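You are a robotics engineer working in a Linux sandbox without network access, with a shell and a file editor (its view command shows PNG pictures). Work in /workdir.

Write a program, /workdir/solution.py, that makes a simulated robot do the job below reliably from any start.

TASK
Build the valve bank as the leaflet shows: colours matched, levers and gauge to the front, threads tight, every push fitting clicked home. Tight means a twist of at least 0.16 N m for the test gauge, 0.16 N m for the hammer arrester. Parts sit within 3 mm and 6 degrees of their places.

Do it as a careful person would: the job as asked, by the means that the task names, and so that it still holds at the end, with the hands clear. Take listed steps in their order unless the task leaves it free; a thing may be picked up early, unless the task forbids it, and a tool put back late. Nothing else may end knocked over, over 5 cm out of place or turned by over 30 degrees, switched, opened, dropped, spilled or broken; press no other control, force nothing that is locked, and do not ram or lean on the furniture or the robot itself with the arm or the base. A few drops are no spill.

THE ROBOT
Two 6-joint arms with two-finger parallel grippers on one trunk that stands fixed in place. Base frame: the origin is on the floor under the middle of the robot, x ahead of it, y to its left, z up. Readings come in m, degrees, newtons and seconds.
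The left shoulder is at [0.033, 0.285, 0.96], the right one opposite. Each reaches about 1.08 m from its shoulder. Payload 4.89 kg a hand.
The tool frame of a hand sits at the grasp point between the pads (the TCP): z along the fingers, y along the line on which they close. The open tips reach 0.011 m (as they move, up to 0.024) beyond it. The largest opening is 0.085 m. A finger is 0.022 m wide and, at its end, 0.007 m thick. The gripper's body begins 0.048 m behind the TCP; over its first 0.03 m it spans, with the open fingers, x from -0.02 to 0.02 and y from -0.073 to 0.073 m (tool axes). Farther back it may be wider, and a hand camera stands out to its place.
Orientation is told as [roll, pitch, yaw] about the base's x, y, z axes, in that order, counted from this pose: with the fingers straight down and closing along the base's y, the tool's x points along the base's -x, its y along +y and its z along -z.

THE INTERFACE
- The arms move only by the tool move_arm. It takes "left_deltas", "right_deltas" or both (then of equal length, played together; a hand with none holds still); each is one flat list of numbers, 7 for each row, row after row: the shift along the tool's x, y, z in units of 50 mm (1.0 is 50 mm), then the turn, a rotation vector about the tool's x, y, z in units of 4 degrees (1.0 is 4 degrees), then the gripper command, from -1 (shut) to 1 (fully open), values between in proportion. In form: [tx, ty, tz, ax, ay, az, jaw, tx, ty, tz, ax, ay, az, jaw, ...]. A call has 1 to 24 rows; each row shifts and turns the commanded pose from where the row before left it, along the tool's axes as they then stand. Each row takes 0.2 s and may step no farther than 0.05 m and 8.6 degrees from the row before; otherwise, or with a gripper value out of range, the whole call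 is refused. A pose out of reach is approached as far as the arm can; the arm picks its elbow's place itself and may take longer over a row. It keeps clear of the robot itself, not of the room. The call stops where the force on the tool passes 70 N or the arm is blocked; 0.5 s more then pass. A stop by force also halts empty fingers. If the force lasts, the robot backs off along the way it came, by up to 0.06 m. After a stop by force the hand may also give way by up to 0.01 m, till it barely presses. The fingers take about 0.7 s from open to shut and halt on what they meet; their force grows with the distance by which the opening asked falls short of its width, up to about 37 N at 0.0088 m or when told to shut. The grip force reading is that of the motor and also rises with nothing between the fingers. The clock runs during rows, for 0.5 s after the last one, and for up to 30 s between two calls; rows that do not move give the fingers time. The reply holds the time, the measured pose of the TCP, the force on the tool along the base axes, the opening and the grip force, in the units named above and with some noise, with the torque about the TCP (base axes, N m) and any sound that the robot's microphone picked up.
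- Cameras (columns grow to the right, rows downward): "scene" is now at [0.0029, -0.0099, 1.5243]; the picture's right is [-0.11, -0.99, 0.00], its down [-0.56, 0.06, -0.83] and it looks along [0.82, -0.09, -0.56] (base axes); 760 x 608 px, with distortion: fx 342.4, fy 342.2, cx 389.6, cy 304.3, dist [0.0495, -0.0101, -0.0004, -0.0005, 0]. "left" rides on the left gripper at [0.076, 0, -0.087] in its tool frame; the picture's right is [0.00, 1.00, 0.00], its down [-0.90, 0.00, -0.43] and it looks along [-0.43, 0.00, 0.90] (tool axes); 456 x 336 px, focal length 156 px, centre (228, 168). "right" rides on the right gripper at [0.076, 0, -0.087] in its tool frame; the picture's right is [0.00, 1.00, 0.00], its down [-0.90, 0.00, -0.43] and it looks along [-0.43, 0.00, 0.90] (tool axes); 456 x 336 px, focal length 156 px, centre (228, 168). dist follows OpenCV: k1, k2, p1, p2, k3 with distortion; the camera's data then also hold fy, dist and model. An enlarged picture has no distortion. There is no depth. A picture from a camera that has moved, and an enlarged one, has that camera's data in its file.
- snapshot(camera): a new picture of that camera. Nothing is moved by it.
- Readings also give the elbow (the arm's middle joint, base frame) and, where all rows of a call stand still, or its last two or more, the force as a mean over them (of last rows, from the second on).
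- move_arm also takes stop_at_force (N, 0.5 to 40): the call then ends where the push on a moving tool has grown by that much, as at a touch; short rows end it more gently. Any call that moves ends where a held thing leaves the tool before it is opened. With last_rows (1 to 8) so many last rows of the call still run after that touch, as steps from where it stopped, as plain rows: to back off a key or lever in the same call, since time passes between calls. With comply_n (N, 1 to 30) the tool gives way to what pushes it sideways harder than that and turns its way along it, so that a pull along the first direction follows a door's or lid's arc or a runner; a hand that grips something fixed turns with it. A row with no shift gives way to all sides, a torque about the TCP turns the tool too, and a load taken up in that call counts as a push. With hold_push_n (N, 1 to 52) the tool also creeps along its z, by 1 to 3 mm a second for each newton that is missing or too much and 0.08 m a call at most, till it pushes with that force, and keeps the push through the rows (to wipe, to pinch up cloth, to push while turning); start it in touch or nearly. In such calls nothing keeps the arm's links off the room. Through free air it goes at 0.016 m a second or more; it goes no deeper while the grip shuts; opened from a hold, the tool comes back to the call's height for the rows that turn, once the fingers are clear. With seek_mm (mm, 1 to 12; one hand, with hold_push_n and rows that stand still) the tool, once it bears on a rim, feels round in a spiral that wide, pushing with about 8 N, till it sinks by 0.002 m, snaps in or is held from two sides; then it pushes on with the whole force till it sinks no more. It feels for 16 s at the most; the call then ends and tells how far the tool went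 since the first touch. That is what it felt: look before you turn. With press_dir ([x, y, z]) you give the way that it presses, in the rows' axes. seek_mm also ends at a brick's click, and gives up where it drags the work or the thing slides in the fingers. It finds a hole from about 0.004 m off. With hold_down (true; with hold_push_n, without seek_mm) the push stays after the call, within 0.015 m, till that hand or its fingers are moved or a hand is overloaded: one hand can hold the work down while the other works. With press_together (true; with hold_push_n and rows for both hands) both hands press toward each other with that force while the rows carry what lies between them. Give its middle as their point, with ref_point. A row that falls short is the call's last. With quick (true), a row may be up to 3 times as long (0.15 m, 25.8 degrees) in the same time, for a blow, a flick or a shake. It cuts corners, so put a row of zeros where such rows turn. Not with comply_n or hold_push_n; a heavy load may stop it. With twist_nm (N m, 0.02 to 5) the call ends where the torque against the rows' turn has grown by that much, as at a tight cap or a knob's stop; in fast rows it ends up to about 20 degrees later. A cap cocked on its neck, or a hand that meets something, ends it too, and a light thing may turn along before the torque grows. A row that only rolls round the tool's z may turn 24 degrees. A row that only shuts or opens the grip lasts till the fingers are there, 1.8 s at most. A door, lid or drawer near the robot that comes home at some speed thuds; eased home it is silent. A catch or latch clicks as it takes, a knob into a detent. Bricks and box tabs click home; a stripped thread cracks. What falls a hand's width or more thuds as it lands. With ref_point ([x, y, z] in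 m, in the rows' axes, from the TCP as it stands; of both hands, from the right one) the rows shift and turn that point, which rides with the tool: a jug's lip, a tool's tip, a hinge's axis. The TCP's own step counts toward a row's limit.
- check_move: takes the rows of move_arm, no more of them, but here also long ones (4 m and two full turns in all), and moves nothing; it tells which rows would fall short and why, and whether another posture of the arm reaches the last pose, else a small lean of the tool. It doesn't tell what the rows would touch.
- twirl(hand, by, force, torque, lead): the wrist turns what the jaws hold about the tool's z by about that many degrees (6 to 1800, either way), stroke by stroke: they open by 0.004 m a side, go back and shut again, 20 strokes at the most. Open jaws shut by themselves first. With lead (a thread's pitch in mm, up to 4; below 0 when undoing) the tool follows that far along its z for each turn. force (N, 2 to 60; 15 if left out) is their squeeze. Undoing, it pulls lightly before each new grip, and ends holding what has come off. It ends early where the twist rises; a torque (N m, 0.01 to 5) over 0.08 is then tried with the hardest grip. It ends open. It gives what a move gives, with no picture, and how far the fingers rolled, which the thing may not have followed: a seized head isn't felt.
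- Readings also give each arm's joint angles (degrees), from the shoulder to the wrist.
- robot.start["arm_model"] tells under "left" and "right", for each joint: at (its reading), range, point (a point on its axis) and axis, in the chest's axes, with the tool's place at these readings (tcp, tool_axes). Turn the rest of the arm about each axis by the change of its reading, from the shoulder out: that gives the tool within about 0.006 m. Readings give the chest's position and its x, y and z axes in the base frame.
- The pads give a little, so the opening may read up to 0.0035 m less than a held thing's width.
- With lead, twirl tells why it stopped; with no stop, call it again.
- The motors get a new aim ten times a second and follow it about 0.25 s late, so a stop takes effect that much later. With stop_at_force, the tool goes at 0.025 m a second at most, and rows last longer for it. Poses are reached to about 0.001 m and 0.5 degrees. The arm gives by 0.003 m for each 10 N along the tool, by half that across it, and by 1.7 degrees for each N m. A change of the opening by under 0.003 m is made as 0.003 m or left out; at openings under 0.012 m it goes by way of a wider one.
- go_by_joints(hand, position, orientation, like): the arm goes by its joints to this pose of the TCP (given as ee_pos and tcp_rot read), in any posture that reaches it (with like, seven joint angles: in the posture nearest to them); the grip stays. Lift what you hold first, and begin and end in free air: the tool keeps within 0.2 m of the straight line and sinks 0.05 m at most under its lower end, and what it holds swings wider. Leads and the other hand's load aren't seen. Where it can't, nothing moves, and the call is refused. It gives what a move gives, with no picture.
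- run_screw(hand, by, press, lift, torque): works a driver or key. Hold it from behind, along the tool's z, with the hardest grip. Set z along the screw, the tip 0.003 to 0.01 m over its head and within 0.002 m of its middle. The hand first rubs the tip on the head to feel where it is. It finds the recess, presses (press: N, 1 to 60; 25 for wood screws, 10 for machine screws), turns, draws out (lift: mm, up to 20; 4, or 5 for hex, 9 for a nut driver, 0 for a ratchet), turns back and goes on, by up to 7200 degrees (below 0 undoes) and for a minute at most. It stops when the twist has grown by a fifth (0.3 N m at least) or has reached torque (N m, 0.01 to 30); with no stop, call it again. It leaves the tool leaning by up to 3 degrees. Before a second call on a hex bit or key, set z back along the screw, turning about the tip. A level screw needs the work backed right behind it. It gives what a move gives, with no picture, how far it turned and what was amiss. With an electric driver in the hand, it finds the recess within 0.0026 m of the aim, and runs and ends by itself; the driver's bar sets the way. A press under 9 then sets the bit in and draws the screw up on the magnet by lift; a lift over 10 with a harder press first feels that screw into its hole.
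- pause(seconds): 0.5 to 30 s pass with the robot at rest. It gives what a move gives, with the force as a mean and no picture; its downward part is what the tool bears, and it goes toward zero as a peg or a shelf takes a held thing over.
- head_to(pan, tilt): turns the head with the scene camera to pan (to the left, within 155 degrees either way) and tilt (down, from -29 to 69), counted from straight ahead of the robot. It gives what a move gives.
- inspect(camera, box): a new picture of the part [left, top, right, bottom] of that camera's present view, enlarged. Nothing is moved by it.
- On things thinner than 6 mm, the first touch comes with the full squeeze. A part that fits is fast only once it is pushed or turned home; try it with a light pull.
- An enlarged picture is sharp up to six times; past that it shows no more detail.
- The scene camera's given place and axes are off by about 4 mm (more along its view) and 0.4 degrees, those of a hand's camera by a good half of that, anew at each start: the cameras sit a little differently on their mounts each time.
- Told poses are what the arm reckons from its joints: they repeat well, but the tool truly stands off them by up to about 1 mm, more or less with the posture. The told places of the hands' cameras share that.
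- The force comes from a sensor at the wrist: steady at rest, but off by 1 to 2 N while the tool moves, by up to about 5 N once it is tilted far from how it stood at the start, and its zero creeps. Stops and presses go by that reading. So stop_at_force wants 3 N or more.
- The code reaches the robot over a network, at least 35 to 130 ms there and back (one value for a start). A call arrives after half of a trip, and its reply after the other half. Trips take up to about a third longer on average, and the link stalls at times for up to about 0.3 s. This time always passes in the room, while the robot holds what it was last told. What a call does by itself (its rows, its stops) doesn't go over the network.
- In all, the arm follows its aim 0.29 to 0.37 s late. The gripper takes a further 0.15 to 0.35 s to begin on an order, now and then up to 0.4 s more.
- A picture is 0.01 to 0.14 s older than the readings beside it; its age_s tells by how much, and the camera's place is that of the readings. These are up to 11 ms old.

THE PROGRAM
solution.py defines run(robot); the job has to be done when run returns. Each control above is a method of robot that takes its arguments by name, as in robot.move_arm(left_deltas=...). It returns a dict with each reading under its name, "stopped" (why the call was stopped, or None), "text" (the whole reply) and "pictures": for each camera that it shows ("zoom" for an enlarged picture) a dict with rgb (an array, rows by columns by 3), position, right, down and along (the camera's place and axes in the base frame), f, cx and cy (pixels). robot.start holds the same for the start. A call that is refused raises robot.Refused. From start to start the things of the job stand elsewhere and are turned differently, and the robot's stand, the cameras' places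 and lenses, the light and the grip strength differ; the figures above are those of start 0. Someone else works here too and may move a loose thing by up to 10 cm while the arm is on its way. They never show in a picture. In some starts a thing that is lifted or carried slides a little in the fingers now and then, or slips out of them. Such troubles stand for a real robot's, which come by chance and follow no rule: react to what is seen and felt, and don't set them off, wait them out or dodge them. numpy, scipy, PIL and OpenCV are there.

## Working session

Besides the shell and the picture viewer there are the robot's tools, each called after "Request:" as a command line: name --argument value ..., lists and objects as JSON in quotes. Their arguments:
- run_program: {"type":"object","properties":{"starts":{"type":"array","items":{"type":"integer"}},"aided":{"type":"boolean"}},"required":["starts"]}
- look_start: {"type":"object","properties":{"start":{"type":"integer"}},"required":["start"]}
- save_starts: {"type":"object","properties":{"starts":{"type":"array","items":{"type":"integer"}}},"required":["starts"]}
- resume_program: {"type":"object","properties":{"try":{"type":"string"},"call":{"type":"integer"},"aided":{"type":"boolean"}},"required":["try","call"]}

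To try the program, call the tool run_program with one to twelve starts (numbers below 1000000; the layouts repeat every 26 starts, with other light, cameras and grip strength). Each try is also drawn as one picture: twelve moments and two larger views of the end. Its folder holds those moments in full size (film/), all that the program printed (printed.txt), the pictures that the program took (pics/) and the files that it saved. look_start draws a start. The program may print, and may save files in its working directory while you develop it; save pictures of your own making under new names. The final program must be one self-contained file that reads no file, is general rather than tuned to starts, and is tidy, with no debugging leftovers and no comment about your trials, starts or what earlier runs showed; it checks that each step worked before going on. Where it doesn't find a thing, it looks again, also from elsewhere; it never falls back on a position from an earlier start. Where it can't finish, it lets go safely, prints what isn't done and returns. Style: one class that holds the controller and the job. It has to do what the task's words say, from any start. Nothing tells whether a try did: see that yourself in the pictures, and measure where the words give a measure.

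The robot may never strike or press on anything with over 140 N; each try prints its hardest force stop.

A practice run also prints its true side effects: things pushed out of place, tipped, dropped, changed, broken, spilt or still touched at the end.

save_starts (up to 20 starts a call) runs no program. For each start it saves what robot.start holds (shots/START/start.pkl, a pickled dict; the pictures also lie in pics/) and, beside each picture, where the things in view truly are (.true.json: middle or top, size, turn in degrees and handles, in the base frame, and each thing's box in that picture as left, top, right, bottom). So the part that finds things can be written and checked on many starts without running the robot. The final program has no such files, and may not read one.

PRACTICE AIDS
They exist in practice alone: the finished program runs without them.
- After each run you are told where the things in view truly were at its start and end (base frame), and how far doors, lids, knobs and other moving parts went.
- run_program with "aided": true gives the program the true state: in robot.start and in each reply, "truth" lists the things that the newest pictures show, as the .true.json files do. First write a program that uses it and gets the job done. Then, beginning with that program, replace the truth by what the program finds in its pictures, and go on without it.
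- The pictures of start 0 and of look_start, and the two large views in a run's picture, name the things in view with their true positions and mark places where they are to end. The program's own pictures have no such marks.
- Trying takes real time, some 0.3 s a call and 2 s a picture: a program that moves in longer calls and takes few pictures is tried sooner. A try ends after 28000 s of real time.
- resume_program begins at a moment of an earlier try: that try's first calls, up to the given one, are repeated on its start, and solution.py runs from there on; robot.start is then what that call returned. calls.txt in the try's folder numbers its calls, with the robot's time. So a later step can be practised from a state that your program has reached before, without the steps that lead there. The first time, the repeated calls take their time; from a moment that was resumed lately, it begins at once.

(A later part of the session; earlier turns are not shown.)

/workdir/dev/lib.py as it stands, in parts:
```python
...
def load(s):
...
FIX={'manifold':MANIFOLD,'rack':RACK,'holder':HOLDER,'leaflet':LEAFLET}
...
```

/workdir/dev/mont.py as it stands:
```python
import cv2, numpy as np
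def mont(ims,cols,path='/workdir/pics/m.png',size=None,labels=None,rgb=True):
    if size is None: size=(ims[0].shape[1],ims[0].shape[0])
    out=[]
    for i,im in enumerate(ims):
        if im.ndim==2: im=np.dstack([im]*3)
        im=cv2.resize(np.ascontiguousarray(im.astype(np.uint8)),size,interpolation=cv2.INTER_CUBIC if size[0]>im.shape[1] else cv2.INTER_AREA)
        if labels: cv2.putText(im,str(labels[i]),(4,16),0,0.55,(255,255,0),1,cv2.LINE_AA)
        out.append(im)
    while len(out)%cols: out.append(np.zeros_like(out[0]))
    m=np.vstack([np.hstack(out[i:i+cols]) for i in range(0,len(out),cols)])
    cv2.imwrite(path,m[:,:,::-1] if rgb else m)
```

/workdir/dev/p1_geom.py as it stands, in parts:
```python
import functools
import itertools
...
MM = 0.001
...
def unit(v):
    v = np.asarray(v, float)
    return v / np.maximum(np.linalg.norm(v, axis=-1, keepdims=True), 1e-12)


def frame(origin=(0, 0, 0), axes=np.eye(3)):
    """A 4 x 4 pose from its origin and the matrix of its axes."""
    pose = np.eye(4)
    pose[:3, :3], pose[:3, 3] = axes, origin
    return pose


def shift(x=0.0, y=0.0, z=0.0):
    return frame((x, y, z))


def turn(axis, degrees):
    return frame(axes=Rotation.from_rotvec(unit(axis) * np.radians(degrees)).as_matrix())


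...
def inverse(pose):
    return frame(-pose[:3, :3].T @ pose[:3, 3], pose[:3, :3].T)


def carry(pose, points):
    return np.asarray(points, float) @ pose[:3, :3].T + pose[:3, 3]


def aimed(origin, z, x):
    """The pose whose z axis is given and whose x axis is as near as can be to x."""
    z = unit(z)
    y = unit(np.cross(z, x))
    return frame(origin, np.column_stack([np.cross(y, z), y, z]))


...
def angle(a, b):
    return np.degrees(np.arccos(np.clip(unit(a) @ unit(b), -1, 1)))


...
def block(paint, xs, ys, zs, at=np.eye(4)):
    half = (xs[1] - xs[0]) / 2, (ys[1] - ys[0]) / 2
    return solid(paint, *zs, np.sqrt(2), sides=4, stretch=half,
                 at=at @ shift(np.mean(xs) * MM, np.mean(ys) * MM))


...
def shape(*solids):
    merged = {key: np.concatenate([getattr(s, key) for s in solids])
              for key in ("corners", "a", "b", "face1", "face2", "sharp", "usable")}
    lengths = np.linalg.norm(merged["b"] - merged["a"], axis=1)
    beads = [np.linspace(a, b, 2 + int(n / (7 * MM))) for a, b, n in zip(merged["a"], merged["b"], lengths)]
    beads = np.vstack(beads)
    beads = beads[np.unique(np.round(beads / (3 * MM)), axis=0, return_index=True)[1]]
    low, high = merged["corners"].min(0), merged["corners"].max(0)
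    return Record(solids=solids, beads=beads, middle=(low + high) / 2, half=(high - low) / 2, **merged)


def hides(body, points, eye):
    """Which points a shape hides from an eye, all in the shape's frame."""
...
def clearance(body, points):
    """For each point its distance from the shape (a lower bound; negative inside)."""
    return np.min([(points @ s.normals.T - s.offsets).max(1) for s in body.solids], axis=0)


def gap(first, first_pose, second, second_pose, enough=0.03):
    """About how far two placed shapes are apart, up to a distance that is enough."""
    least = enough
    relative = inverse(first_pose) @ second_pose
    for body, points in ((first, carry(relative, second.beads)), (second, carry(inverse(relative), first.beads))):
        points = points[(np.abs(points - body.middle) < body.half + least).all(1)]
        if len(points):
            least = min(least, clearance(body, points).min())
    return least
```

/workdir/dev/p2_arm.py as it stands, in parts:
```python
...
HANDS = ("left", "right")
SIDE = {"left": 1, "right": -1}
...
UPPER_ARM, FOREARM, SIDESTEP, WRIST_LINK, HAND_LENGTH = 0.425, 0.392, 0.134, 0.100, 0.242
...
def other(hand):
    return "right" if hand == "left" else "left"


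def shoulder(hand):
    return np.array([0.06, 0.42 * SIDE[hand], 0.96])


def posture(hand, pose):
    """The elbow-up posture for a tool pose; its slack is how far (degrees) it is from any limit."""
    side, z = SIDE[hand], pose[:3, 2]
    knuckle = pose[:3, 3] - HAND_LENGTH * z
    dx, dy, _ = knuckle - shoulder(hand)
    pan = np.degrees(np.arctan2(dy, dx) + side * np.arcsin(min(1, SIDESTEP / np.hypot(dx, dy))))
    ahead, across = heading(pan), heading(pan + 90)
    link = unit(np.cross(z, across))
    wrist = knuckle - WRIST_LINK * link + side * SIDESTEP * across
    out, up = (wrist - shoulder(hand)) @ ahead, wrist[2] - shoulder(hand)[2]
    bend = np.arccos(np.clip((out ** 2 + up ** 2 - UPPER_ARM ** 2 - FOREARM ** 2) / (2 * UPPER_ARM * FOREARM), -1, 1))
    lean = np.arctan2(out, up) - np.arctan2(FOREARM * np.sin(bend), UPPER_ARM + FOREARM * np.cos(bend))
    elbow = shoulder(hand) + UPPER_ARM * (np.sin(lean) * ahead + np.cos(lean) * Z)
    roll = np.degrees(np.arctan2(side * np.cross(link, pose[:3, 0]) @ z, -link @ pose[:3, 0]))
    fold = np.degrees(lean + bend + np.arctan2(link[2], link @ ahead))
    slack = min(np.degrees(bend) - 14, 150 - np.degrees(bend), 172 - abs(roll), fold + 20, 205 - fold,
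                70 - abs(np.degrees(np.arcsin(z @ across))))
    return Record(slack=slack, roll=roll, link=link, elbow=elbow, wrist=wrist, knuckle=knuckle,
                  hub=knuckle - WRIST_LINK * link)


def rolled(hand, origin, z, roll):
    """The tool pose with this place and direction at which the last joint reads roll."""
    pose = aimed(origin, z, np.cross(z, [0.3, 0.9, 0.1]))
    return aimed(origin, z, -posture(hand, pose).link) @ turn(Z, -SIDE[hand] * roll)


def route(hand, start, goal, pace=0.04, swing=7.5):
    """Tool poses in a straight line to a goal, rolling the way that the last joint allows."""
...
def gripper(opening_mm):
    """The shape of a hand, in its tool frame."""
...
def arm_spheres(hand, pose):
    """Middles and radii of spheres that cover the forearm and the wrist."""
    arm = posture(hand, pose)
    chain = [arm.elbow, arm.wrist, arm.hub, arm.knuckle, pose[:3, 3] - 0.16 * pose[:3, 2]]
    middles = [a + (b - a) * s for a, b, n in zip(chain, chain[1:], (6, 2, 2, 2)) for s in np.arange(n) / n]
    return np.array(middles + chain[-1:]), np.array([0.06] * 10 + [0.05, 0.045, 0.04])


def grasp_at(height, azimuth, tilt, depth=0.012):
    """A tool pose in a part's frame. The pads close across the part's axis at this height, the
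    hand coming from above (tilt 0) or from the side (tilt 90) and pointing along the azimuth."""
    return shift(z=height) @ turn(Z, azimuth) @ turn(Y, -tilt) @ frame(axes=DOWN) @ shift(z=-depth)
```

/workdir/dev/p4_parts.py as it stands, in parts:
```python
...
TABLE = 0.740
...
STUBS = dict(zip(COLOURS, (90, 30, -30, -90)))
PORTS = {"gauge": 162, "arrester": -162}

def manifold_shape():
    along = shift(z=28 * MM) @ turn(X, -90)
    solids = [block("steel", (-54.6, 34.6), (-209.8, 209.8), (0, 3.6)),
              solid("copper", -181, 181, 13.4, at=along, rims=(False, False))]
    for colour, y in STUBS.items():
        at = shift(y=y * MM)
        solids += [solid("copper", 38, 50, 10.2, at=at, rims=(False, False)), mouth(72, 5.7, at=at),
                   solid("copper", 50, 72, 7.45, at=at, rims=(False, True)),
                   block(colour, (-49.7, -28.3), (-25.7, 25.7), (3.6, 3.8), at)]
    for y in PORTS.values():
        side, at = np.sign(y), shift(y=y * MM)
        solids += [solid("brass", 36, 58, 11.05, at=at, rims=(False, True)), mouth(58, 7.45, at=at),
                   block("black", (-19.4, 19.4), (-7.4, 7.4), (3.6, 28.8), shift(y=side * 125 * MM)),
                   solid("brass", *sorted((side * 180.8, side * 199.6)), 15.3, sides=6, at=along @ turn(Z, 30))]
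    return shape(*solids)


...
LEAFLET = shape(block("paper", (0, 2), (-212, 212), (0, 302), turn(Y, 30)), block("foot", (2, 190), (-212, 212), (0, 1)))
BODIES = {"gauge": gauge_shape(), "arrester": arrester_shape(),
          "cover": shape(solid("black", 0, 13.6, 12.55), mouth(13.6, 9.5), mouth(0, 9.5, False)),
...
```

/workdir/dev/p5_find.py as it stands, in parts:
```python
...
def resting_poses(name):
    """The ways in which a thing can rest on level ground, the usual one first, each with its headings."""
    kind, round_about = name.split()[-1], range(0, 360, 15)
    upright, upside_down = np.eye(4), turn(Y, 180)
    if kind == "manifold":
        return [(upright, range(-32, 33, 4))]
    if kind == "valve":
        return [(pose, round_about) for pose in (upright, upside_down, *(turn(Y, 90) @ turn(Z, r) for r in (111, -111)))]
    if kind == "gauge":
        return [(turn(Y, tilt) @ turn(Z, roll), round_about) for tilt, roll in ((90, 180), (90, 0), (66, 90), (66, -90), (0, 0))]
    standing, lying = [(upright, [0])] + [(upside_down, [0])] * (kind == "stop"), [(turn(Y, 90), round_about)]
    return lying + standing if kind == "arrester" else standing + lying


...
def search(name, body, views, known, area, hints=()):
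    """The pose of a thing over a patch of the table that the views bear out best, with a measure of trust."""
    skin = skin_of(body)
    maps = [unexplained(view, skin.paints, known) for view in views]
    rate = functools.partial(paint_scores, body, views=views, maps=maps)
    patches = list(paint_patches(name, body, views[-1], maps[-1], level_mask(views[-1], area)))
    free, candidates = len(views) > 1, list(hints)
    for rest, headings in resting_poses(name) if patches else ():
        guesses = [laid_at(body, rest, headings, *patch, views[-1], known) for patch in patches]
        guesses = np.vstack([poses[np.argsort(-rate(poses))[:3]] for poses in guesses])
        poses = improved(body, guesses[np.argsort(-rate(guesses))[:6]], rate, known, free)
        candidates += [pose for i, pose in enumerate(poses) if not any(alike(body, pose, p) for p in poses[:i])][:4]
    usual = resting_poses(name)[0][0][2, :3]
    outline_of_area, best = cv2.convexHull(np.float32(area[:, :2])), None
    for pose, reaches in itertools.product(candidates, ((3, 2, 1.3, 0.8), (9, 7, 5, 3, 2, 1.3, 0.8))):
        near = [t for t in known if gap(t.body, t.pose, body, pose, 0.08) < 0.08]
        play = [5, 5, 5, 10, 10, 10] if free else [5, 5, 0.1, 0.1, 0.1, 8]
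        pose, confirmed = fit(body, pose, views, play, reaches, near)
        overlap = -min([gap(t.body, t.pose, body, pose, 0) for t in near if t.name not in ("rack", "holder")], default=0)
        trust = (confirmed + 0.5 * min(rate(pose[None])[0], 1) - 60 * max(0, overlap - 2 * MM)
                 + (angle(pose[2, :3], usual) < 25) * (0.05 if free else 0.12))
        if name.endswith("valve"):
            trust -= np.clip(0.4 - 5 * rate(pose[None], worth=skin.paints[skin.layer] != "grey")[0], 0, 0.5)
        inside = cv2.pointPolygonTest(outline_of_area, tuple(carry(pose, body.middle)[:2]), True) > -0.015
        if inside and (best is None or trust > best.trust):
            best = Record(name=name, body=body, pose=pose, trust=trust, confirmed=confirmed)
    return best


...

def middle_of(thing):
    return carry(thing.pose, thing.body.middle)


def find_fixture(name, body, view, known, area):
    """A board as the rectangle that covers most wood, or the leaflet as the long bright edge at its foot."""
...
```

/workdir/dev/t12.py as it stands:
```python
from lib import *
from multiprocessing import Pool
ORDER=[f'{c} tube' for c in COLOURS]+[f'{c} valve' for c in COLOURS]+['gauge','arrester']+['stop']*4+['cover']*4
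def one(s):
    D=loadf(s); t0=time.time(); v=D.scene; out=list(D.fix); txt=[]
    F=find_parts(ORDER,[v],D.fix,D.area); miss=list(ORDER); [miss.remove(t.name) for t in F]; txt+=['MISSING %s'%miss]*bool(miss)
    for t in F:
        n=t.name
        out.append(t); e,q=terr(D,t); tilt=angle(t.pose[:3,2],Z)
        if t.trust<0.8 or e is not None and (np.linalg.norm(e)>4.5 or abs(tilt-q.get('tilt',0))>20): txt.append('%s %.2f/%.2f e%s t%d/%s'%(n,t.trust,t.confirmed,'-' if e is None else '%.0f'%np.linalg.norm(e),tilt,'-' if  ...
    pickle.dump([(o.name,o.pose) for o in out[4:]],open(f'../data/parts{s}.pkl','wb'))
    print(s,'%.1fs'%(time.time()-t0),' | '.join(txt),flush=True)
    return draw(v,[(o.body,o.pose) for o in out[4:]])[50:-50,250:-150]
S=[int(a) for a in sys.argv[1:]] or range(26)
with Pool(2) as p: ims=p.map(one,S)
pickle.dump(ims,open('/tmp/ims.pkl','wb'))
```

```bash
cd /workdir/dev; python - <<'E'
s=open('p5_find.py').read()
s=s.replace("""        trust = (confirmed + 0.5 * min(rate(pose[None])[0], 1) - 60 * max(0, overlap - 2 * MM)
                 + (angle(pose[2, :3], usual) < 25) * (0.05 if free else 0.12))
""","""        trust = confirmed + 0.5 * min(rate(pose[None])[0], 1) - 60 * max(0, overlap - 2 * MM)
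        if angle(pose[2, :3], usual) < 25:
            trust *= 1.04 if free else 1.2
""")
s=s.replace('name.split()[-1]','kind_of(name)').replace('name.endswith("valve")','kind_of(name) == "valve"')
s=s.replace('''def middle_of(thing):
    return carry(thing.pose, thing.body.middle)


''','')
open('p5_find.py','w').write(s)
s=open('p1_geom.py').read()
s=s.replace('''    return Record(solids=solids, beads=beads, middle=(low + high) / 2, half=(high - low) / 2, **merged)
''','''    return Record(solids=solids, beads=beads, middle=(low + high) / 2, half=(high - low) / 2, **merged,
                  normals=np.vstack([s.normals for s in solids]), offsets=np.concatenate([s.offsets for s in solids]),
                  first_planes=np.cumsum([0] + [len(s.offsets) for s in solids[:-1]]))


def placed(name, body, pose):
    return Record(name=name, body=body, pose=pose)


def middle_of(thing):
    return carry(thing.pose, thing.body.middle)
''')
s=s.replace('''    return np.min([(points @ s.normals.T - s.offsets).max(1) for s in body.solids], axis=0)''','''    return np.maximum.reduceat(points @ body.normals.T - body.offsets, body.first_planes, axis=1).min(1)''')
s=s.replace('''    relative = inverse(first_pose) @ second_pose
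''','''    relative = inverse(first_pose) @ second_pose
    apart = np.abs(carry(relative, second.middle) - first.middle) - first.half - np.abs(relative[:3, :3]) @ second.half
    if apart.max() > enough:
        return enough
''')
open('p1_geom.py','w').write(s)
s=open('p4_parts.py').read()
s=s.replace('''def manifold_shape():''','''def kind_of(name):
    return name.split()[-1]


def manifold_shape():''')
s=s.replace('''BODIES = {''','''WALL = shape(block("wall", (-1000, 700), (-900, -770), (0, 900)))
BODIES = {''')
open('p4_parts.py','w').write(s)
E
cat > p6_plan.py <<'E'


# ---------------------------------------------------------------- room for the arms

def room(hand, pose, opening, things, held=None, enough=0.012):
    """The gaps that a hand, its arm and what it holds leave to the table and to each of some things."""
    bodies = [(gripper(round(opening / MM)), pose)] + ([(held.body, pose @ inverse(held.grasp.pose))] if held else [])
    middles, radii = arm_spheres(hand, pose)
    gaps = [min((middles[:, 2] - radii).min(), *(carry(p, body.corners)[:, 2].min() for body, p in bodies)) - TABLE]
    for thing in things:
        if thing.name in HANDS:
            others, sizes = arm_spheres(thing.name, thing.pose)
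            least = (np.linalg.norm(middles[:, None] - others, axis=2) - radii[:, None] - sizes).min() - 0.02
        elif (middles[:, 2] - radii).min() < thing.pose[2, 3] + 2 * thing.body.half.max() + enough:
            least = (clearance(thing.body, carry(inverse(thing.pose), middles)) - radii).min()
        else:
            least = enough
        gaps.append(min(least, *(gap(body, p, thing.body, thing.pose, enough) for body, p in bodies)))
    return np.minimum(gaps, enough)


def crowding(gaps):
    """What it costs to work with these gaps."""
    return np.inf if gaps.min() < 0.8 * MM else 3 * (np.maximum(0, 1 - gaps / (8 * MM)) ** 2).sum()


def strain(hand, *poses):
    """What it costs to work near the arm's limits."""
    slack = min(posture(hand, pose).slack for pose in poses)
    return np.inf if slack < 5 else max(0, 1 - slack / 30) ** 2 * 2


def way_to(hand, start, goal, opening, things, held=None):
    """The lowest clear way from one tool pose to another, as a list of poses, or None."""
    needed = np.min([room(hand, pose, opening, things, held) for pose in (start, goal)], axis=0) - 1.5 * MM
    lowest = min(start[2, 3], goal[2, 3])

    def raised(pose, height, inward):
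        rise = max(0, height - pose[2, 3])
        return frame(rise * (Z + inward * unit((shoulder(hand) - pose[:3, 3]) * [1, 1, 0]))) @ pose

    for rise, inward in itertools.product((0, 0.03, 0.06, 0.1, 0.14, 0.19, 0.25, 0.32), (0, 0.5, 1.2)):
        stations = [start, raised(start, lowest + rise, inward), raised(goal, lowest + rise, inward), goal]
        path = [pose for a, b in zip(stations, stations[1:]) if not np.allclose(a, b) for pose in route(hand, a, b)]
        if all(posture(hand, pose).slack > min(2, posture(hand, start).slack - 2) for pose in path):
            halves = [frame((a[:3, 3] + b[:3, 3]) / 2, b[:3, :3]) for a, b in zip([start] + path, path)]
            if all((room(hand, pose, opening, things, held) >= needed).all() for pose in path + halves):
                return path
    return None


def lookouts(hand, mount, spot, things):
    """Two tool poses from which a hand's camera sees a spot well, one from each side, or fewer."""
    away, poses = unit((spot - shoulder(hand)) * [1, 1, 0]), []
    marks = spot + 0.012 * np.vstack([np.eye(3), -np.eye(3)[:2]])
    for side in (-1, 1):
        options = []
        for tilt, distance, roll in itertools.product((0, 15, 30, 45), (0.11, 0.14, 0.18, 0.22), (60, 100, 25, 140)):
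            z = away * np.sin(np.radians(tilt)) - Z * np.cos(np.radians(tilt))
            options.append((tilt / 30 + distance * 12 + abs(roll - 70) / 50, rolled(hand, spot - distance * z, z, side * roll)))
        least, best = np.inf, None
        for cost, pose in sorted(options, key=lambda option: option[0]):
            cost += strain(hand, pose)
            if cost < least and room(hand, pose, 0.06, things, enough=0.02).min() >= 0.02:
                eye = (pose @ mount)[:3, 3]
                hidden = [hides(t.body, carry(inverse(t.pose), marks), carry(inverse(t.pose), eye)) for t in things]
                cost += 4 * np.any(hidden, axis=0).mean()
                if cost < least:
                    least, best = cost, pose
        poses += [best] * (best is not None)
    return poses


# ---------------------------------------------------------------- grasps, and chains of them from table to seat

def family(width, cost, heights, azimuths, tilts, depths=(0.016,), before=(np.eye(4),), aside=0):
    """Grasps as grasp_at gives them, with heights in mm, moved aside along the closing line and then by each of before."""
    return [Record(pose=at @ grasp_at(height * MM, azimuth, tilt, depth) @ shift(y=aside * np.sign(180 - azimuth)),
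                   width=width * MM, cost=cost + 120 * (depth - depths[0]))
            for at, height, azimuth, tilt, depth in itertools.product(before, heights, azimuths, tilts, depths)]


def spread(*angles):
    return sorted({sign * a for a in angles for sign in (-1, 1)})


@functools.lru_cache(maxsize=None)
def grasps_of(kind):
    """The ways to hold a kind of part. For a round part only those at azimuth 0 are listed."""
    top, side, bottom = spread(0, 8, 16, 24, 32, 42), spread(60, 75, 90, 105, 120), spread(150, 180)
    if kind == "gauge":
        rim = [shift(z=0.046) @ turn(X, a) for a in range(0, 360, 15)]
        grasps = (family(20, 0, [46], (90, 270), range(-135, 136, 15), (0.022, 0.03, 0.036))
                  + family(50, 0, [0], (0, 180), (45, 60, 75, 90, 105, 120, 135), (0.017, 0.020), rim))
    elif kind == "valve":
        along, across = [a + b for a in (0, 180) for b in (-18, 0, 18)], [a + b for a in (90, 270) for b in (-20, 0, 20)]
        ends = [shift(z=0.028) @ turn(Z, a) @ turn(X, 90) for a in range(0, 360, 15)]
        grasps = (family(25.2, 0, [46], along, top) + family(27, 0.3, (12, 28), along, side + bottom)
                  + family(37.5, 0.8, [28], across, side, (0.016, 0.019), aside=5 * MM)
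                  + family(37.5, 1.5, [42], across, top, aside=5 * MM)
                  + family(25.2, 1, [2], range(0, 360, 15), spread(90, 115), (0.016, 0.019))
                  + family(56.1, 2.5, [0], [0], spread(90), (0.013,), ends))
    elif kind == "arrester":
        grasps = family(26.6, 0, [74], [0], top) + family(26.6, 0, (40, 52, 64), [0], side, (0.016, 0.020))
    elif kind == "tube":
        grasps = family(16, 0, [58], [0], top) + family(16, 0.3, (15, 37), [0], side, (0.019,))
    elif kind == "stop":
        grasps = family(25.3, 0, [15], [0], top, (0.015, 0.018, 0.021)) + family(25.3, 1, [10], [0], side + bottom, (0.018,))
    else:
        grasps = family(25.1, 0, [7], [0], top, (0.019, 0.021)) + family(25.1, 1, [10.5], [0], top + side, (0.019, 0.021))
    body = BODIES.get(kind) or BODIES[f"red {kind}"]
    return [g for g in grasps if all(gap(gripper(round(g.width / MM) + 4), g.pose @ shift(z=-back), body, np.eye(4), 0) == 0
                                     for back in (0, 0.012, 0.024))]


def symmetries(kind, step):
    """The turns that leave a kind of part as it is."""
    turns = [np.eye(4)] if kind in ("valve", "gauge") else [turn(Z, a) for a in range(0, 360, step)]
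    if kind in ("tube", "cover"):
        half = (BODIES.get(kind) or BODIES["red tube"]).half[2]
        turns += [shift(z=half) @ turn(Y, 180) @ shift(z=-half) @ t for t in turns]
    return turns


def cheapest(options, extra, count):
    """The few options with the least cost, after adding an extra that is slow to work out."""
    chosen = []
    for option in sorted(options, key=lambda o: o.cost):
        if option.cost >= (chosen[-1].cost if len(chosen) == count else np.inf):
            break
        option.cost += extra(option)
        if option.cost < np.inf:
            chosen = sorted(chosen + [option], key=lambda o: o.cost)[:count]
    return chosen


def best_stance(hand, grasp, kind, pose, lean_limit, poses_to_reach, things):
    """The best way for a hand to hold a part by a grasp while the part has this pose, or None."""
    options = []
    for twin in symmetries(kind, 15):
        tool = pose @ twin @ grasp.pose
        lean = angle(tool[:3, 2], -Z)
        if lean <= lean_limit:
            cost = (lean / 35) ** 2 + strain(hand, *poses_to_reach(tool)) + abs(posture(hand, tool).roll) / 400
            options.append(Record(hand=hand, grasp=grasp, twin=twin, tool=tool, cost=cost, opening=None))

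    def squeeze(option):
        cost = crowding(room(hand, option.tool, grasp.width, things))
        for extra in (0.018, 0.012, 0.007) if cost < np.inf else ():
            gaps = np.min([room(hand, option.tool @ shift(z=-back), grasp.width + extra, things) for back in (0, 0.02, 0.045)], axis=0)
            if crowding(gaps) + 60 * (0.018 - extra) < (option.opening or (np.inf,))[0]:
                option.opening = crowding(gaps) + 60 * (0.018 - extra), grasp.width + extra
            if gaps[1:].min() > 8 * MM:
                break
        extra, option.opening = option.opening or (np.inf, None)
        return (cost + extra) / 2

    return next(iter(cheapest(options, squeeze, 1)), None)


def pick_stance(hand, grasp, part, things):
    return best_stance(hand, grasp, kind_of(part.name), part.pose, 62,
                       lambda tool: (tool, tool @ shift(z=-0.05), shift(z=0.04) @ tool), things)


def seat_stance(hand, grasp, seat, things):
    """As pick_stance, for the part in its seat. A threaded part is held along its axis, with room for half a turn."""
    if seat.threaded:
        return best_stance(hand, grasp, kind_of(seat.name), seat.pose, 5,
                           lambda tool: [shift(z=0.02) @ tool @ turn(Z, a) for a in range(0, 191, 10)], things)
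    return best_stance(hand, grasp, kind_of(seat.name), seat.pose, 45,
                       lambda tool: (shift(z=-0.01) @ tool, shift(z=seat.travel + 0.01) @ tool), things)


def meeting(kind, giver, given, taken, site, things):
    """Where and how the other hand best takes a part over, or None. Given and taken are the two grasps."""
    pairs = []
    for twin in symmetries(kind, 45):
        relative = inverse(given.pose) @ twin @ taken.pose
        between = angle(relative[:3, 2], Z)
        if between > 55:
            pairs.append(Record(twin=twin, relative=relative, cost=(max(0, between - 90) / 60) ** 2))

    def squeeze(pair):
        giving, taking = (gripper(round(g.width / MM) + 14) for g in (given, taken))
        return crowding(np.array([min(gap(giving, np.eye(4), taking, pair.relative @ shift(z=back), 0.008)
                                      for back in (0, -0.02, -0.045))]))

    def reach(pair):
        inner = aimed(carry(inverse(given.pose), [0, 0, 0.03]), Z + pair.relative[:3, 2] + 0.01 * X, Z - pair.relative[:3, 2])
        options = []
        for pitch, swivel, ahead, height in itertools.product((0, 25, 50, 75), (0, -25, 25, -50, 50), (-0.1, -0.14), (0.13, 0.19, 0.26)):
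            outer = turn(Y, -pitch) @ turn(Z, swivel) @ aimed(np.zeros(3), -Z, -SIDE[giver] * Y)
            tool = shift(site[0] + ahead, 0, TABLE + height) @ outer @ inverse(inner)
            taker = tool @ pair.relative
            cost = strain(giver, tool, tool @ shift(z=-0.06)) + strain(other(giver), taker, taker @ shift(z=-0.07))
            options.append(Record(tool=tool, taker=taker, cost=cost + 6 * height - 4 * ahead))

        def cramped(option):
            giving = placed(giver, gripper(round(given.width / MM)), option.tool)
            clear = [room(giver, option.tool, given.width, things, enough=0.025).min() >= 0.025,
                     room(other(giver), option.taker, taken.width, things, enough=0.025).min() >= 0.025,
                     room(other(giver), option.taker, taken.width, [giving]).min() > 0]
            return 0 if all(clear) else np.inf

        pair.place = next(iter(cheapest(options, cramped, 1)), None)
        return pair.place.cost if pair.place else np.inf

    return next(iter(cheapest(cheapest(pairs, squeeze, 3), reach, 1)), None)


def plan_chain(starts, seat, site, things):
    """The cheapest chain of grasps, from one of the starts by way of hand-overs to the seat, or None.
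    Each link has its hand and grasp, the meeting at which it begins and the link before it."""
    kind, toll = kind_of(seat.name), 8
    grasps = grasps_of(kind)
    stance = functools.lru_cache(maxsize=None)(lambda hand, i: seat_stance(hand, grasps[i], seat, things))
    finals = {hand: [i for i in range(len(grasps)) if stance(hand, i)] for hand in HANDS}
    relays = [i for i, g in enumerate(grasps) if abs(g.pose[2, 2]) < 0.55 and g.cost < 0.5 and g.width < 0.03][::3]
    queue, order, settled = [], itertools.count(), set()

    def push(cost, step, link):
        heapq.heappush(queue, (cost, next(order), step, link))

    for start in starts:
        push(start.cost, "hold", start)
    for _ in range(3000):
        if not queue:
            break
        cost, _, step, link = heapq.heappop(queue)
        if step == "seat":
            return link
        if step == "meet":
            link.meeting = meeting(kind, link.before.hand, link.before.grasp, link.grasp, site, things)
            if link.meeting:
                link.cost += link.meeting.cost
                push(cost + link.meeting.cost, "hold", link)
        elif (link.hand, id(link.grasp)) not in settled:
            settled.add((link.hand, id(link.grasp)))
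            link.stance = seat_stance(link.hand, link.grasp, seat, things)
            if link.stance:
                push(link.cost + link.stance.cost, "seat", link)
            taker = other(link.hand)
            for i in {*finals[taker], *relays}:
                following = Record(hand=taker, grasp=grasps[i], before=link, cost=link.cost + toll + grasps[i].cost)
                push(following.cost + (stance(taker, i).cost if i in finals[taker] else toll), "meet", following)
    return None


def links_of(link):
    return links_of(link.before) + [link] if link else []
E
sed -i 's/^import functools$/import functools\nimport heapq/' p1_geom.py
cat > t20.py <<'E'
from lib import *
from multiprocessing import Pool
def seats(M):
    out=[Record(name=n,pose=M@shift(0,y*MM,0.0478),threaded=True,travel=0.01) for n,y in PORTS.items()]
    for kind,h,mouth_ in (('valve',54,72),('tube',92,110),('cover',110,166.6),('stop',149.5,166.6)):
        out+=[Record(name=f'{c} {kind}' if kind in('valve','tube') else kind,pose=M@shift(0,y*MM,h*MM),threaded=False,travel=(mouth_-h)*MM) for c,y in STUBS.items()]
    return out
def world(s):
    D=Record(pose=pickle.load(open('/workdir/data/man.pkl','rb'))[1][s][0]); fix=[placed(n,FIX[n],p) for n,p in pickle.load(open(f'/workdir/data/fix{s}.pkl','rb'))]+[placed('wall',WALL,D.pose)]
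    parts=[placed(n,BODIES[n],p) for n,p in pickle.load(open(f'../data/parts{s}.pkl','rb'))]
    for name,at,F in pickle.load(open(f'../data/close{s}.pkl','rb')):
        for n,p,tr in F:
            if kind_of(n) in ('valve','gauge','arrester'): parts=[t for t in parts if t.name!=n]+[placed(n,BODIES[n],p)]
    return D,fix,parts
def one(s):
    D,fix,parts=world(s); built=[]; txt=[]; T0=time.time()
    for seat in seats(D.pose):
        t0=time.time(); c=[t for t in parts if t.name==seat.name]
        if c:
            part=c[0]; parts=[t for t in parts if t is not part]; things=fix+parts+built
            starts=[pick_stance(h,g,part,things) for h in HANDS for g in grasps_of(kind_of(part.name))]
            starts=[Record(hand=o.hand,grasp=o.grasp,cost=o.cost+o.grasp.cost,before=None,pick=o) for o in starts if o]
            t1=time.time(); L=links_of(plan_chain(starts,seat,D.pose[:3,3],things))
            if not L: txt.append(f'{seat.name}: FAIL({len(starts)})')
            elif len(L)>1 or L[-1].cost+L[-1].stance.cost>5 or time.time()-t0>4: txt.append('%s: %s %.1f+%.1f+%.1f (%.0f+%.0fs)'%(seat.name[:3]+seat.name[-5:-3],''.join(l.hand[0]+'%d'%(l.grasp.width*1000) for l in L),L[0].cost,L[-1].cost-L[0].cost,L[-1].stance.cost,t1-t0,time.time()-t1))
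        built.append(placed(seat.name,BODIES[seat.name],seat.pose))
    print(s,'%.0fs'%(time.time()-T0),' | '.join(txt),flush=True)
if __name__=='__main__':
    t0=time.time(); print({k:len(grasps_of(k)) for k in ('gauge','valve','arrester','tube','stop','cover')},time.time()-t0)
    S=[int(a) for a in sys.argv[1:]] or range(26)
    with Pool(2) as p: p.map(one,S,1)
E
timeout 500 python t20.py 0 1
```

```text
{'gauge': 490, 'valve': 652, 'arrester': 71, 'tube': 31, 'stop': 47, 'cover': 64} 0.6736752986907959
0 103s gauga: r50l20 1.5+9.3+0.2 (1+3s) | arres: r26l26r26 0.9+19.7+0.1 (2+14s) | red valve: FAIL(0) | covco: l25 0.9+0.0+0.7 (8+8s) | covco: r25 1.5+0.0+0.5 (3+9s) | covco: r25 0.8+0.0+0.8 (3+9s) | covco: r25 1.4+0.0+0.5 (2+8s) | stos: r25 0.7+0.0+0.5 (2+3s) | stos: l25 0.1+0.0+0.5 (4+3s) | stos: r25 0.1+0.0+0.4 (2+3s) | stos: r25 0.3+0.0+0.3 (4+3s)
1 111s gauga: r50l20 1.7+12.4+0.2 (0+0s) | arres: r26l26r26 0.6+19.7+0.1 (1+11s) | bluva: l37r25 1.0+9.4+0.1 (0+12s) | greva: l25r25 1.8+9.2+0.0 (0+5s) | covco: l25 0.8+0.0+0.7 (7+9s) | covco: r25 1.5+0.0+0.5 (4+10s) | covco: r25 0.8+0.0+0.8 (3+9s) | covco: r25 0.8+0.0+0.7 (4+8s) | stos: r25 0.7+0.0+0.5 (3+2s) | stos: r25 0.4+0.0+0.4 (2+3s) | stos: r25 0.1+0.0+0.4 (3+3s) | stos: r25 0.1+0.0+0.3 (2+2s)
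```

```bash
cd /workdir/dev; python - <<'E'
s=open('p2_arm.py').read()
i=s.index('def posture('); j=s.index('def rolled(')
s=s[:i]+'''def posture(hand, pose):
    """The elbow-up posture for a tool pose, or for each of many. Its slack is how far (degrees) it is from any limit."""
    side, x, z = SIDE[hand], pose[..., :3, 0], pose[..., :3, 2]
    knuckle = pose[..., :3, 3] - HAND_LENGTH * z
    dx, dy, _ = (knuckle - shoulder(hand)).T
    pan = (np.arctan2(dy, dx) + side * np.arcsin(np.minimum(1, SIDESTEP / np.hypot(dx, dy))))[..., None]
    ahead, across = np.cos(pan) * X + np.sin(pan) * Y, np.cos(pan) * Y - np.sin(pan) * X
    link = unit(dot(z, ahead)[..., None] * Z - z[..., 2:] * ahead)
    wrist = knuckle - WRIST_LINK * link + side * SIDESTEP * across
    out, up = dot(wrist - shoulder(hand), ahead), wrist[..., 2] - shoulder(hand)[2]
    bend = np.arccos(np.clip((out ** 2 + up ** 2 - UPPER_ARM ** 2 - FOREARM ** 2) / (2 * UPPER_ARM * FOREARM), -1, 1))
    lean = np.arctan2(out, up) - np.arctan2(FOREARM * np.sin(bend), UPPER_ARM + FOREARM * np.cos(bend))
    elbow = shoulder(hand) + UPPER_ARM * (np.sin(lean)[..., None] * ahead + np.cos(lean)[..., None] * Z)
    roll = np.degrees(np.arctan2(-side * dot(link, pose[..., :3, 1]), -dot(link, x)))
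    fold, bend = np.degrees(lean + bend + np.arctan2(link[..., 2], dot(link, ahead))), np.degrees(bend)
    slack = np.min([bend - 14, 150 - bend, 172 - abs(roll), fold + 20, 205 - fold,
                    70 - abs(np.degrees(np.arcsin(np.clip(dot(z, across), -1, 1))))], axis=0)
    return Record(slack=slack, roll=roll, link=link, elbow=elbow, wrist=wrist, knuckle=knuckle,
                  hub=knuckle - WRIST_LINK * link)


'''+s[j:]
import shutil; shutil.copy('p2_arm.py','/tmp/p2old.py')
open('p2_arm.py','w').write(s)
s=open('p1_geom.py').read()
s=s.replace('''def frame(''','''def dot(a, b):
    return (a * b).sum(-1)


def frame(''')
open('p1_geom.py','w').write(s)

s=open('p6_plan.py').read()
s=s.replace('''def strain(hand, *poses):
    """What it costs to work near the arm's limits."""
    slack = min(posture(hand, pose).slack for pose in poses)
    return np.inf if slack < 5 else max(0, 1 - slack / 30) ** 2 * 2
''','''def strain(hand, *poses):
    """What it costs to reach all these poses, which is more near the arm's limits."""
    slack = np.min([posture(hand, pose).slack for pose in poses], axis=0)
    return np.where(slack < 5, np.inf, 2 * np.maximum(0, 1 - slack / 30) ** 2)[()]
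''')
s=s.replace("if all(posture(hand, pose).slack > min(2, posture(hand, start).slack - 2) for pose in path):","if posture(hand, np.array(path + [goal])).slack.min() > min(2, posture(hand, start).slack - 2):")
s=s.replace('''def symmetries(kind, step):''','''@functools.lru_cache(maxsize=None)
def symmetries(kind, step):''').replace('''for t in turns]
    return turns''','''for t in turns]
    return np.array(turns)''')
i=s.index('def best_stance('); j=s.index('def meeting(')
s=s[:i]+'''def stances(hand, grasp, thing, purpose):
    """The ways in which an arm can reach a grasp on a part, either where it lies or in its seat."""
    twins = symmetries(kind_of(thing.name), 15)
    tools = thing.pose @ twins @ grasp.pose
    lean = np.degrees(np.arccos(np.clip(-tools[:, 2, 2], -1, 1)))
    usable = lean <= {"pick": 62, "push": 45, "screw": 4}[purpose]
    if not usable.any():
        return []
    twins, tools, lean = twins[usable], tools[usable], lean[usable]
    if purpose == "pick":
        reached = tools, tools @ shift(z=-0.05), shift(z=0.04) @ tools
    elif purpose == "push":
        reached = shift(z=-0.01) @ tools, shift(z=thing.travel + 0.01) @ tools
    else:
        reached = [shift(z=0.015) @ tools @ turn(Z, a) for a in range(0, 191, 10)]
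    costs = (lean / 35) ** 2 + strain(hand, *reached) + abs(posture(hand, tools).roll) / 400
    return [Record(hand=hand, grasp=grasp, twin=twin, tool=tool, cost=cost)
            for twin, tool, cost in zip(twins, tools, costs) if cost < np.inf]


def tightness(stance, things):
    """What the things round a stance add to its cost. Chooses how far the fingers open there."""
    least, width = np.inf, stance.grasp.width
    shut = crowding(room(stance.hand, stance.tool, width, things))
    for extra in (0.018, 0.012, 0.007) if shut < np.inf else ():
        gaps = np.min([room(stance.hand, stance.tool @ shift(z=-back), width + extra, things) for back in (0, 0.02, 0.045)], axis=0)
        cost = (shut + crowding(gaps)) / 2 + 60 * (0.018 - extra)
        if cost < least:
            least, stance.opening = cost, width + extra
        if crowding(gaps) < shut + 0.3:
            break
    return least


'''+s[j:]
i=s.index('    def reach(pair):'); j=s.index('        def cramped(')
s=s[:i]+'''    places = [(shift(site[0] + ahead, 0, TABLE + height) @ turn(Y, -pitch) @ turn(Z, swivel), 6 * height - 4 * ahead)
              for pitch, swivel, ahead, height in itertools.product((0, 25, 50, 75), spread(0, 25, 50), (-0.1, -0.14), (0.13, 0.19, 0.26))] if pairs else []

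    def reach(pair):
        inner = aimed(carry(inverse(given.pose), [0, 0, 0.03]), Z + pair.relative[:3, 2] + 0.01 * X, Z - pair.relative[:3, 2])
        tools = np.array([p for p, _ in places]) @ aimed(np.zeros(3), -Z, -SIDE[giver] * Y) @ inverse(inner)
        takers = tools @ pair.relative
        costs = (strain(giver, tools, tools @ shift(z=-0.06)) + strain(other(giver), takers, takers @ shift(z=-0.07))
                 + [cost for _, cost in places])
        options = [Record(tool=tool, taker=taker, cost=cost) for tool, taker, cost in zip(tools, takers, costs)]

'''+s[j:]
i=s.index('def plan_chain('); j=s.index('def links_of(')
s=s[:i]+'''def plan_chain(starts, seat, site, things):
    """The cheapest chain of grasps that brings a part to its seat, handing it over where need be, or None.
    A start is a stance to pick it up by, or just the hand and grasp that hold it. Each later link has
    its hand and grasp, the meeting at which it begins and the link before it; the last has its stance."""
    kind, toll = kind_of(seat.name), 9
    relays = [g for g in grasps_of(kind) if abs(g.pose[2, 2]) < 0.55 and g.cost < 0.4 and g.width < 0.03][::3]
    queue, order, settled, endings = [], itertools.count(), set(), {}

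    def still_to_pay(hand, grasp):
        if (hand, id(grasp)) not in endings:
            endings[hand, id(grasp)] = stances(hand, grasp, seat, seat.joint)
        return min([s.cost for s in endings[hand, id(grasp)]], default=toll)

    def queue_up(step, link, ahead):
        if link.cost + ahead < np.inf:
            heapq.heappush(queue, (link.cost + ahead, next(order), step, link))

    for start in starts:
        link = Record(hand=start.hand, grasp=start.grasp, cost=start.cost + start.grasp.cost, before=None, pick=start)
        queue_up("pick" if hasattr(start, "tool") else "hold", link, still_to_pay(link.hand, link.grasp))
    for _ in range(6000):
        if not queue:
            break
        _, _, step, link = heapq.heappop(queue)
        key = link.hand, id(link.grasp)
        if step == "done":
            return link
        if step == "seat":
            link.cost += tightness(link.stance, things)
            queue_up("done", link, 0)
        elif key in settled:
            continue
        elif step == "hold":
            settled.add(key)
            for stance in endings[key]:
                queue_up("seat", Record(**{**vars(link), "cost": link.cost + stance.cost, "stance": stance}), 0)
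            queue_up("give", Record(hand=link.hand, grasp=None, cost=link.cost, giver=link), toll)
        elif step == "give":
            taker = other(link.hand)
            for grasp in grasps_of(kind):
                if still_to_pay(taker, grasp) < toll or any(grasp is g for g in relays):
                    queue_up("meet", Record(hand=taker, grasp=grasp, cost=link.cost + toll + grasp.cost, before=link.giver),
                             still_to_pay(taker, grasp))
        else:
            if step == "pick":
                link.cost += tightness(link.pick, things)
            else:
                link.meeting = meeting(kind, link.before.hand, link.before.grasp, link.grasp, site, things)
                link.cost += link.meeting.cost - MEETING_COST if link.meeting else np.inf
            queue_up("hold", link, still_to_pay(link.hand, link.grasp))
    return None


'''.replace(" - MEETING_COST","")+s[j:]
s=s.replace("6 * height - 4 * ahead)","6 * (height - 0.13) - 4 * (ahead + 0.1))")
open('p6_plan.py','w').write(s)
s=open('t20.py').read()
s=s.replace("threaded=True","joint='screw'").replace("threaded=False","joint='push'")
s=s.replace("""            starts=[pick_stance(h,g,part,things) for h in HANDS for g in grasps_of(kind_of(part.name))]
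            starts=[Record(hand=o.hand,grasp=o.grasp,cost=o.cost+o.grasp.cost,before=None,pick=o) for o in starts if o]
""","""            starts=[o for h in HANDS for g in grasps_of(kind_of(part.name)) for o in stances(h,g,part,'pick')]
""").replace("L[-1].cost+L[-1].stance.cost>5","L[-1].cost>5").replace("L[0].cost,L[-1].cost-L[0].cost,L[-1].stance.cost","L[0].cost,L[-1].cost-L[0].cost,angle(L[-1].stance.tool[:3,2],-Z)")
s=s.replace("    for seat in seats(D.pose):","""    S=seats(D.pose); tl={t.name:angle(t.pose[:3,2],Z)>20 for t in parts}; S[2:6]=sorted(S[2:6],key=lambda q:tl.get(q.name,0))
    for seat in S:""")
open('t20.py','w').write(s)
E
python - <<'E'
import sys; sys.path.insert(0,'/workdir/dev')
from lib import *
new=posture; G=dict(globals()); exec(open('/tmp/p2old.py').read(),G)
rng=np.random.default_rng(0); P=np.array([frame([0.6,0,1]+rng.normal(size=3)*0.15,Rotation.random(random_state=i).as_matrix()) for i in range(200)])
for h in HANDS:
    a=new(h,P); print(max(abs(G['posture'](h,p).slack-s)+abs(G['posture'](h,p).roll-r)+abs(new(h,p).slack-s) for p,s,r in zip(P,a.slack,a.roll)))
E
timeout 500 python t20.py 0 1
```

```text
1.9895196601282805e-13
4.121147867408581e-13
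{'gauge': 490, 'valve': 652, 'arrester': 71, 'tube': 31, 'stop': 47, 'cover': 64} 0.49158215522766113
1 7s gauga: r50l20 1.7+12.5+0.0 (0+0s) | arres: r26l26r26 0.6+19.5+0.0 (0+1s) | bluva: l37r25 1.0+9.2+8.0 (0+0s) | greva: l25r25 1.8+9.1+0.0 (0+0s)
0 9s gauga: r50l20 1.5+9.3+0.0 (0+0s) | arres: r26l26r26 0.9+19.5+0.0 (0+2s) | redva: l25r25 4.8+9.4+8.0 (0+1s)
```

```bash
cd /workdir/dev; python t12.py >/dev/null; timeout 400 python t20.py | sort -n | sed 's/arres: r26l26r26 [0-9]\.[0-9]+19\.[0-9]+0.0 (0+[0-3]s)/A/; s/ (0+[012]s)//g'
```

```text
0 10s gauga: r50l20 1.5+9.3+0.0 | A | redva: l25r25 4.8+9.4+8.0
{'gauge': 490, 'valve': 652, 'arrester': 71, 'tube': 31, 'stop': 47, 'cover': 64} 0.576657772064209
1 8s gauga: r50l20 1.7+12.5+0.0 | A | bluva: l37r25 1.0+9.2+8.0 | greva: l25r25 1.7+9.1+0.0
2 8s gauga: r50l20 1.0+9.8+0.0 | arres: l26r26 0.3+9.1+0.0 | stos: r25l25 2.3+12.9+42.0
3 8s gauga: r50l20 0.2+9.3+0.0 | A | bluva: l37r25 1.5+9.0+0.0 | greva: l56r37 4.0+10.7+0.0
4 9s gauga: r50l20 0.5+9.3+0.0 | A | bluva: l25r25 1.4+9.1+0.0
5 11s gauga: l50r20l20 3.9+23.0+0.0 | A | bluva: l37r25 3.9+9.3+8.0 | stop: FAIL(176)
6 7s gauga: r50l20 0.2+9.3+0.0 | A | bluva: l37r25 1.5+9.0+0.0 | greva: l25r25 4.0+9.0+0.0 | yelva: l25r25 1.5+9.3+8.0
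7 9s gauge: FAIL(146) | A | yelva: l25r25 1.7+9.3+8.0
8 6s gauga: r50l20 0.2+9.5+0.0 | arres: l26r26 0.6+9.1+0.0 | bluva: l37r25 1.2+9.3+16.0 | yelva: l25r25 1.7+9.4+8.0
9 7s gauga: r50l20 0.1+9.3+0.0 | arres: l26r26 1.2+9.4+0.0 | greva: l56r37 3.4+10.7+0.0
10 8s gauga: r50l20 0.6+9.5+0.0 | A | bluva: l37r25 1.1+9.0+0.0
11 10s gauga: r50l20 1.5+9.3+0.0 | arres: l26r26 4.9+9.2+0.0 | bluva: l37r25 1.5+9.1+8.0 | stos: l25r25 1.0+13.6+42.0 (0+3s)
12 8s gauga: r50l20 1.3+9.3+0.0 | A | bluva: l25r25 1.7+9.2+8.0
13 9s gauge: FAIL(156) | arrester: FAIL(634) | redva: l25r25 2.2+9.5+16.0 | bluva: l37r25 1.2+9.2+8.0
14 10s gauga: r50l20 0.5+9.3+0.0 | A | bluva: r56l37 3.3+11.0+8.0
15 8s gauga: r50l20 0.9+9.8+0.0 | A | redva: l25r25 2.3+9.3+16.0 | bluva: l25r25 1.7+9.5+8.0 | greva: l37r25 1.5+9.1+8.0 | cover: FAIL(32)
16 10s gauga: r50l20 2.3+9.3+0.0 | A | bluva: r37l25 3.4+9.0+0.0 | greva: l25r25 1.5+9.1+0.0
17 7s gauga: r50l20 0.8+9.8+0.0 | A
18 7s gauga: r50l20 0.1+9.3+0.0 | A | cover: FAIL(222)
19 9s gauga: r50l20 1.9+9.3+0.0 | arres: l26r26 2.4+10.3+0.0 | bluva: l37r25 1.2+9.2+8.0
20 11s gauga: r50l20 0.5+9.3+0.0 | A | bluva: l56r37 3.4+11.0+0.0
21 7s gauga: r50l20 0.5+9.3+0.0 | arres: l26r26 1.0+9.1+0.0 | bluva: l25r25 1.6+9.1+8.0
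22 12s gauga: r20l20 1.9+11.2+0.0 | A | redva: l56r27l25 2.8+18.3+0.0 (0+3s) | bluva: l25r25 1.9+9.5+16.0
23 9s gauga: r50l20 0.8+9.3+0.0 | A | redva: l37r25 2.6+9.1+8.0 | bluva: l25r25 1.7+9.1+0.0
24 10s gauga: r50l20 0.4+9.5+0.0 | arres: r26l26r26 1.0+18.7+0.0 (0+3s) | bluva: l37r25 1.5+9.1+8.0
25 8s gauga: r50l20 0.4+9.5+0.0 | arres: l26r26 0.7+9.1+0.0 | bluva: l25r25 1.6+9.6+16.0
```

```bash
cd /workdir/dev; cat > t21.py <<'E'
from t20 import *
def why(s,name,idx=None):
    D,fix,parts=world(s); S=seats(D.pose); k=[q.name for q in S].index(name); built=[placed(q.name,BODIES[q.name],q.pose) for q in S[:k]]
    parts=[t for t in parts if t.name not in [b.name for b in built]]
    for part in [t for t in parts if t.name==name]:
        things=fix+[t for t in parts if t is not part]+built; nm=['table']+[t.name for t in things]; R=[]
        for h in HANDS:
            for g in grasps_of(kind_of(name)):
                for o in stances(h,g,part,'pick'):
                    gs=np.min([room(h,o.tool,g.width,things)]+[room(h,o.tool@shift(z=-b),g.width+0.007,things) for b in (0,0.02,0.045)],axis=0); R.append((gs.min(),o,gs))
                if kind_of(name) in('cover','stop') and R and max(r[0] for r in R)>0.0015: break
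        R.sort(key=lambda r:-r[0])
        if kind_of(name) in('cover','stop') and R and R[0][0]>0.0015: continue
        print(s,name,middle_of(part)-D.pose[:3,3],'axis',part.pose[:3,2].round(2),len(R),'leaflet',carry(inverse(fix[3].pose),middle_of(part)).round(3))
        for m,o,gs in R[:3]: print('    ',o.hand,'w%d'%(o.grasp.width*1000),'lean %d'%angle(o.tool[:3,2],-Z),{n:round(float(g)*1000,1) for n,g in zip(nm,gs) if g<0.006})
for a in [(7,'gauge'),(13,'gauge'),(13,'arrester'),(15,'cover'),(18,'cover'),(5,'gauge'),(11,'arrester')]: why(*a)
E
timeout 550 python t21.py
```

```text
7 gauge [ 0.0516 -0.0819  0.0119] axis [ 0.06 -1.   -0.01] 146 leaflet [-0.19  -0.032  0.012]
     right w50 lean 5 {'table': 4.7, 'manifold': 4.1}
     right w50 lean 5 {'table': 4.7, 'manifold': 4.1}
     right w50 lean 5 {'manifold': 4.0}
13 gauge [ 0.0496 -0.1927  0.0099] axis [ 0.28  0.96 -0.  ] 156 leaflet [-0.113 -0.213  0.01 ]
     right w50 lean 0 {'manifold': 5.2}
     right w50 lean 0 {'manifold': 5.2}
     right w50 lean 0 {'table': 5.8, 'manifold': 2.2}
13 arrester [-0.1294 -0.2834  0.0127] axis [-0.79 -0.62 -0.03] 634 leaflet [-0.29  -0.307  0.013]
     right w26 lean 24 {'table': -0.8, 'cover': 5.7}
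     right w26 lean 24 {'table': -0.8, 'cover': 5.7}
     right w26 lean 24 {'table': -1.2, 'cover': 0.7}
15 cover [ 0.2408 -0.1245  0.0068] axis [ 0. -0.  1.] 32 leaflet [ 0.057 -0.259  0.007]
     right w25 lean 41 {'table': 0.9, 'arrester': -29.1}
     right w25 lean 41 {'table': 0.9, 'arrester': -29.1}
     right w25 lean 41 {'table': -0.6, 'arrester': -30.6}
18 cover [ 0.1683 -0.0285  0.0068] axis [ 0. -0.  1.] 222 leaflet [-0.055 -0.001  0.007]
     right w25 lean 31 {'table': 2.1, 'arrester': -6.3, 'yellow tube': 1.5}
     right w25 lean 31 {'table': 2.1, 'arrester': -6.3, 'yellow tube': 1.5}
     right w25 lean 31 {'table': 0.4, 'arrester': -8.0, 'yellow tube': 0.7}
5 gauge [ 0.0078 -0.3418  0.0475] axis [-0. -0.  1.] 80 leaflet [-0.238 -0.187  0.048]
     right w20 lean 59 {}
     right w20 lean 59 {}
     right w20 lean 59 {}
11 arrester [-0.1774 -0.3853  0.0132] axis [-1.    0.02 -0.  ] 478 leaflet [-0.355 -0.366  0.013]
     right w26 lean 4 {}
     right w26 lean 4 {}
     right w26 lean 4 {}
```

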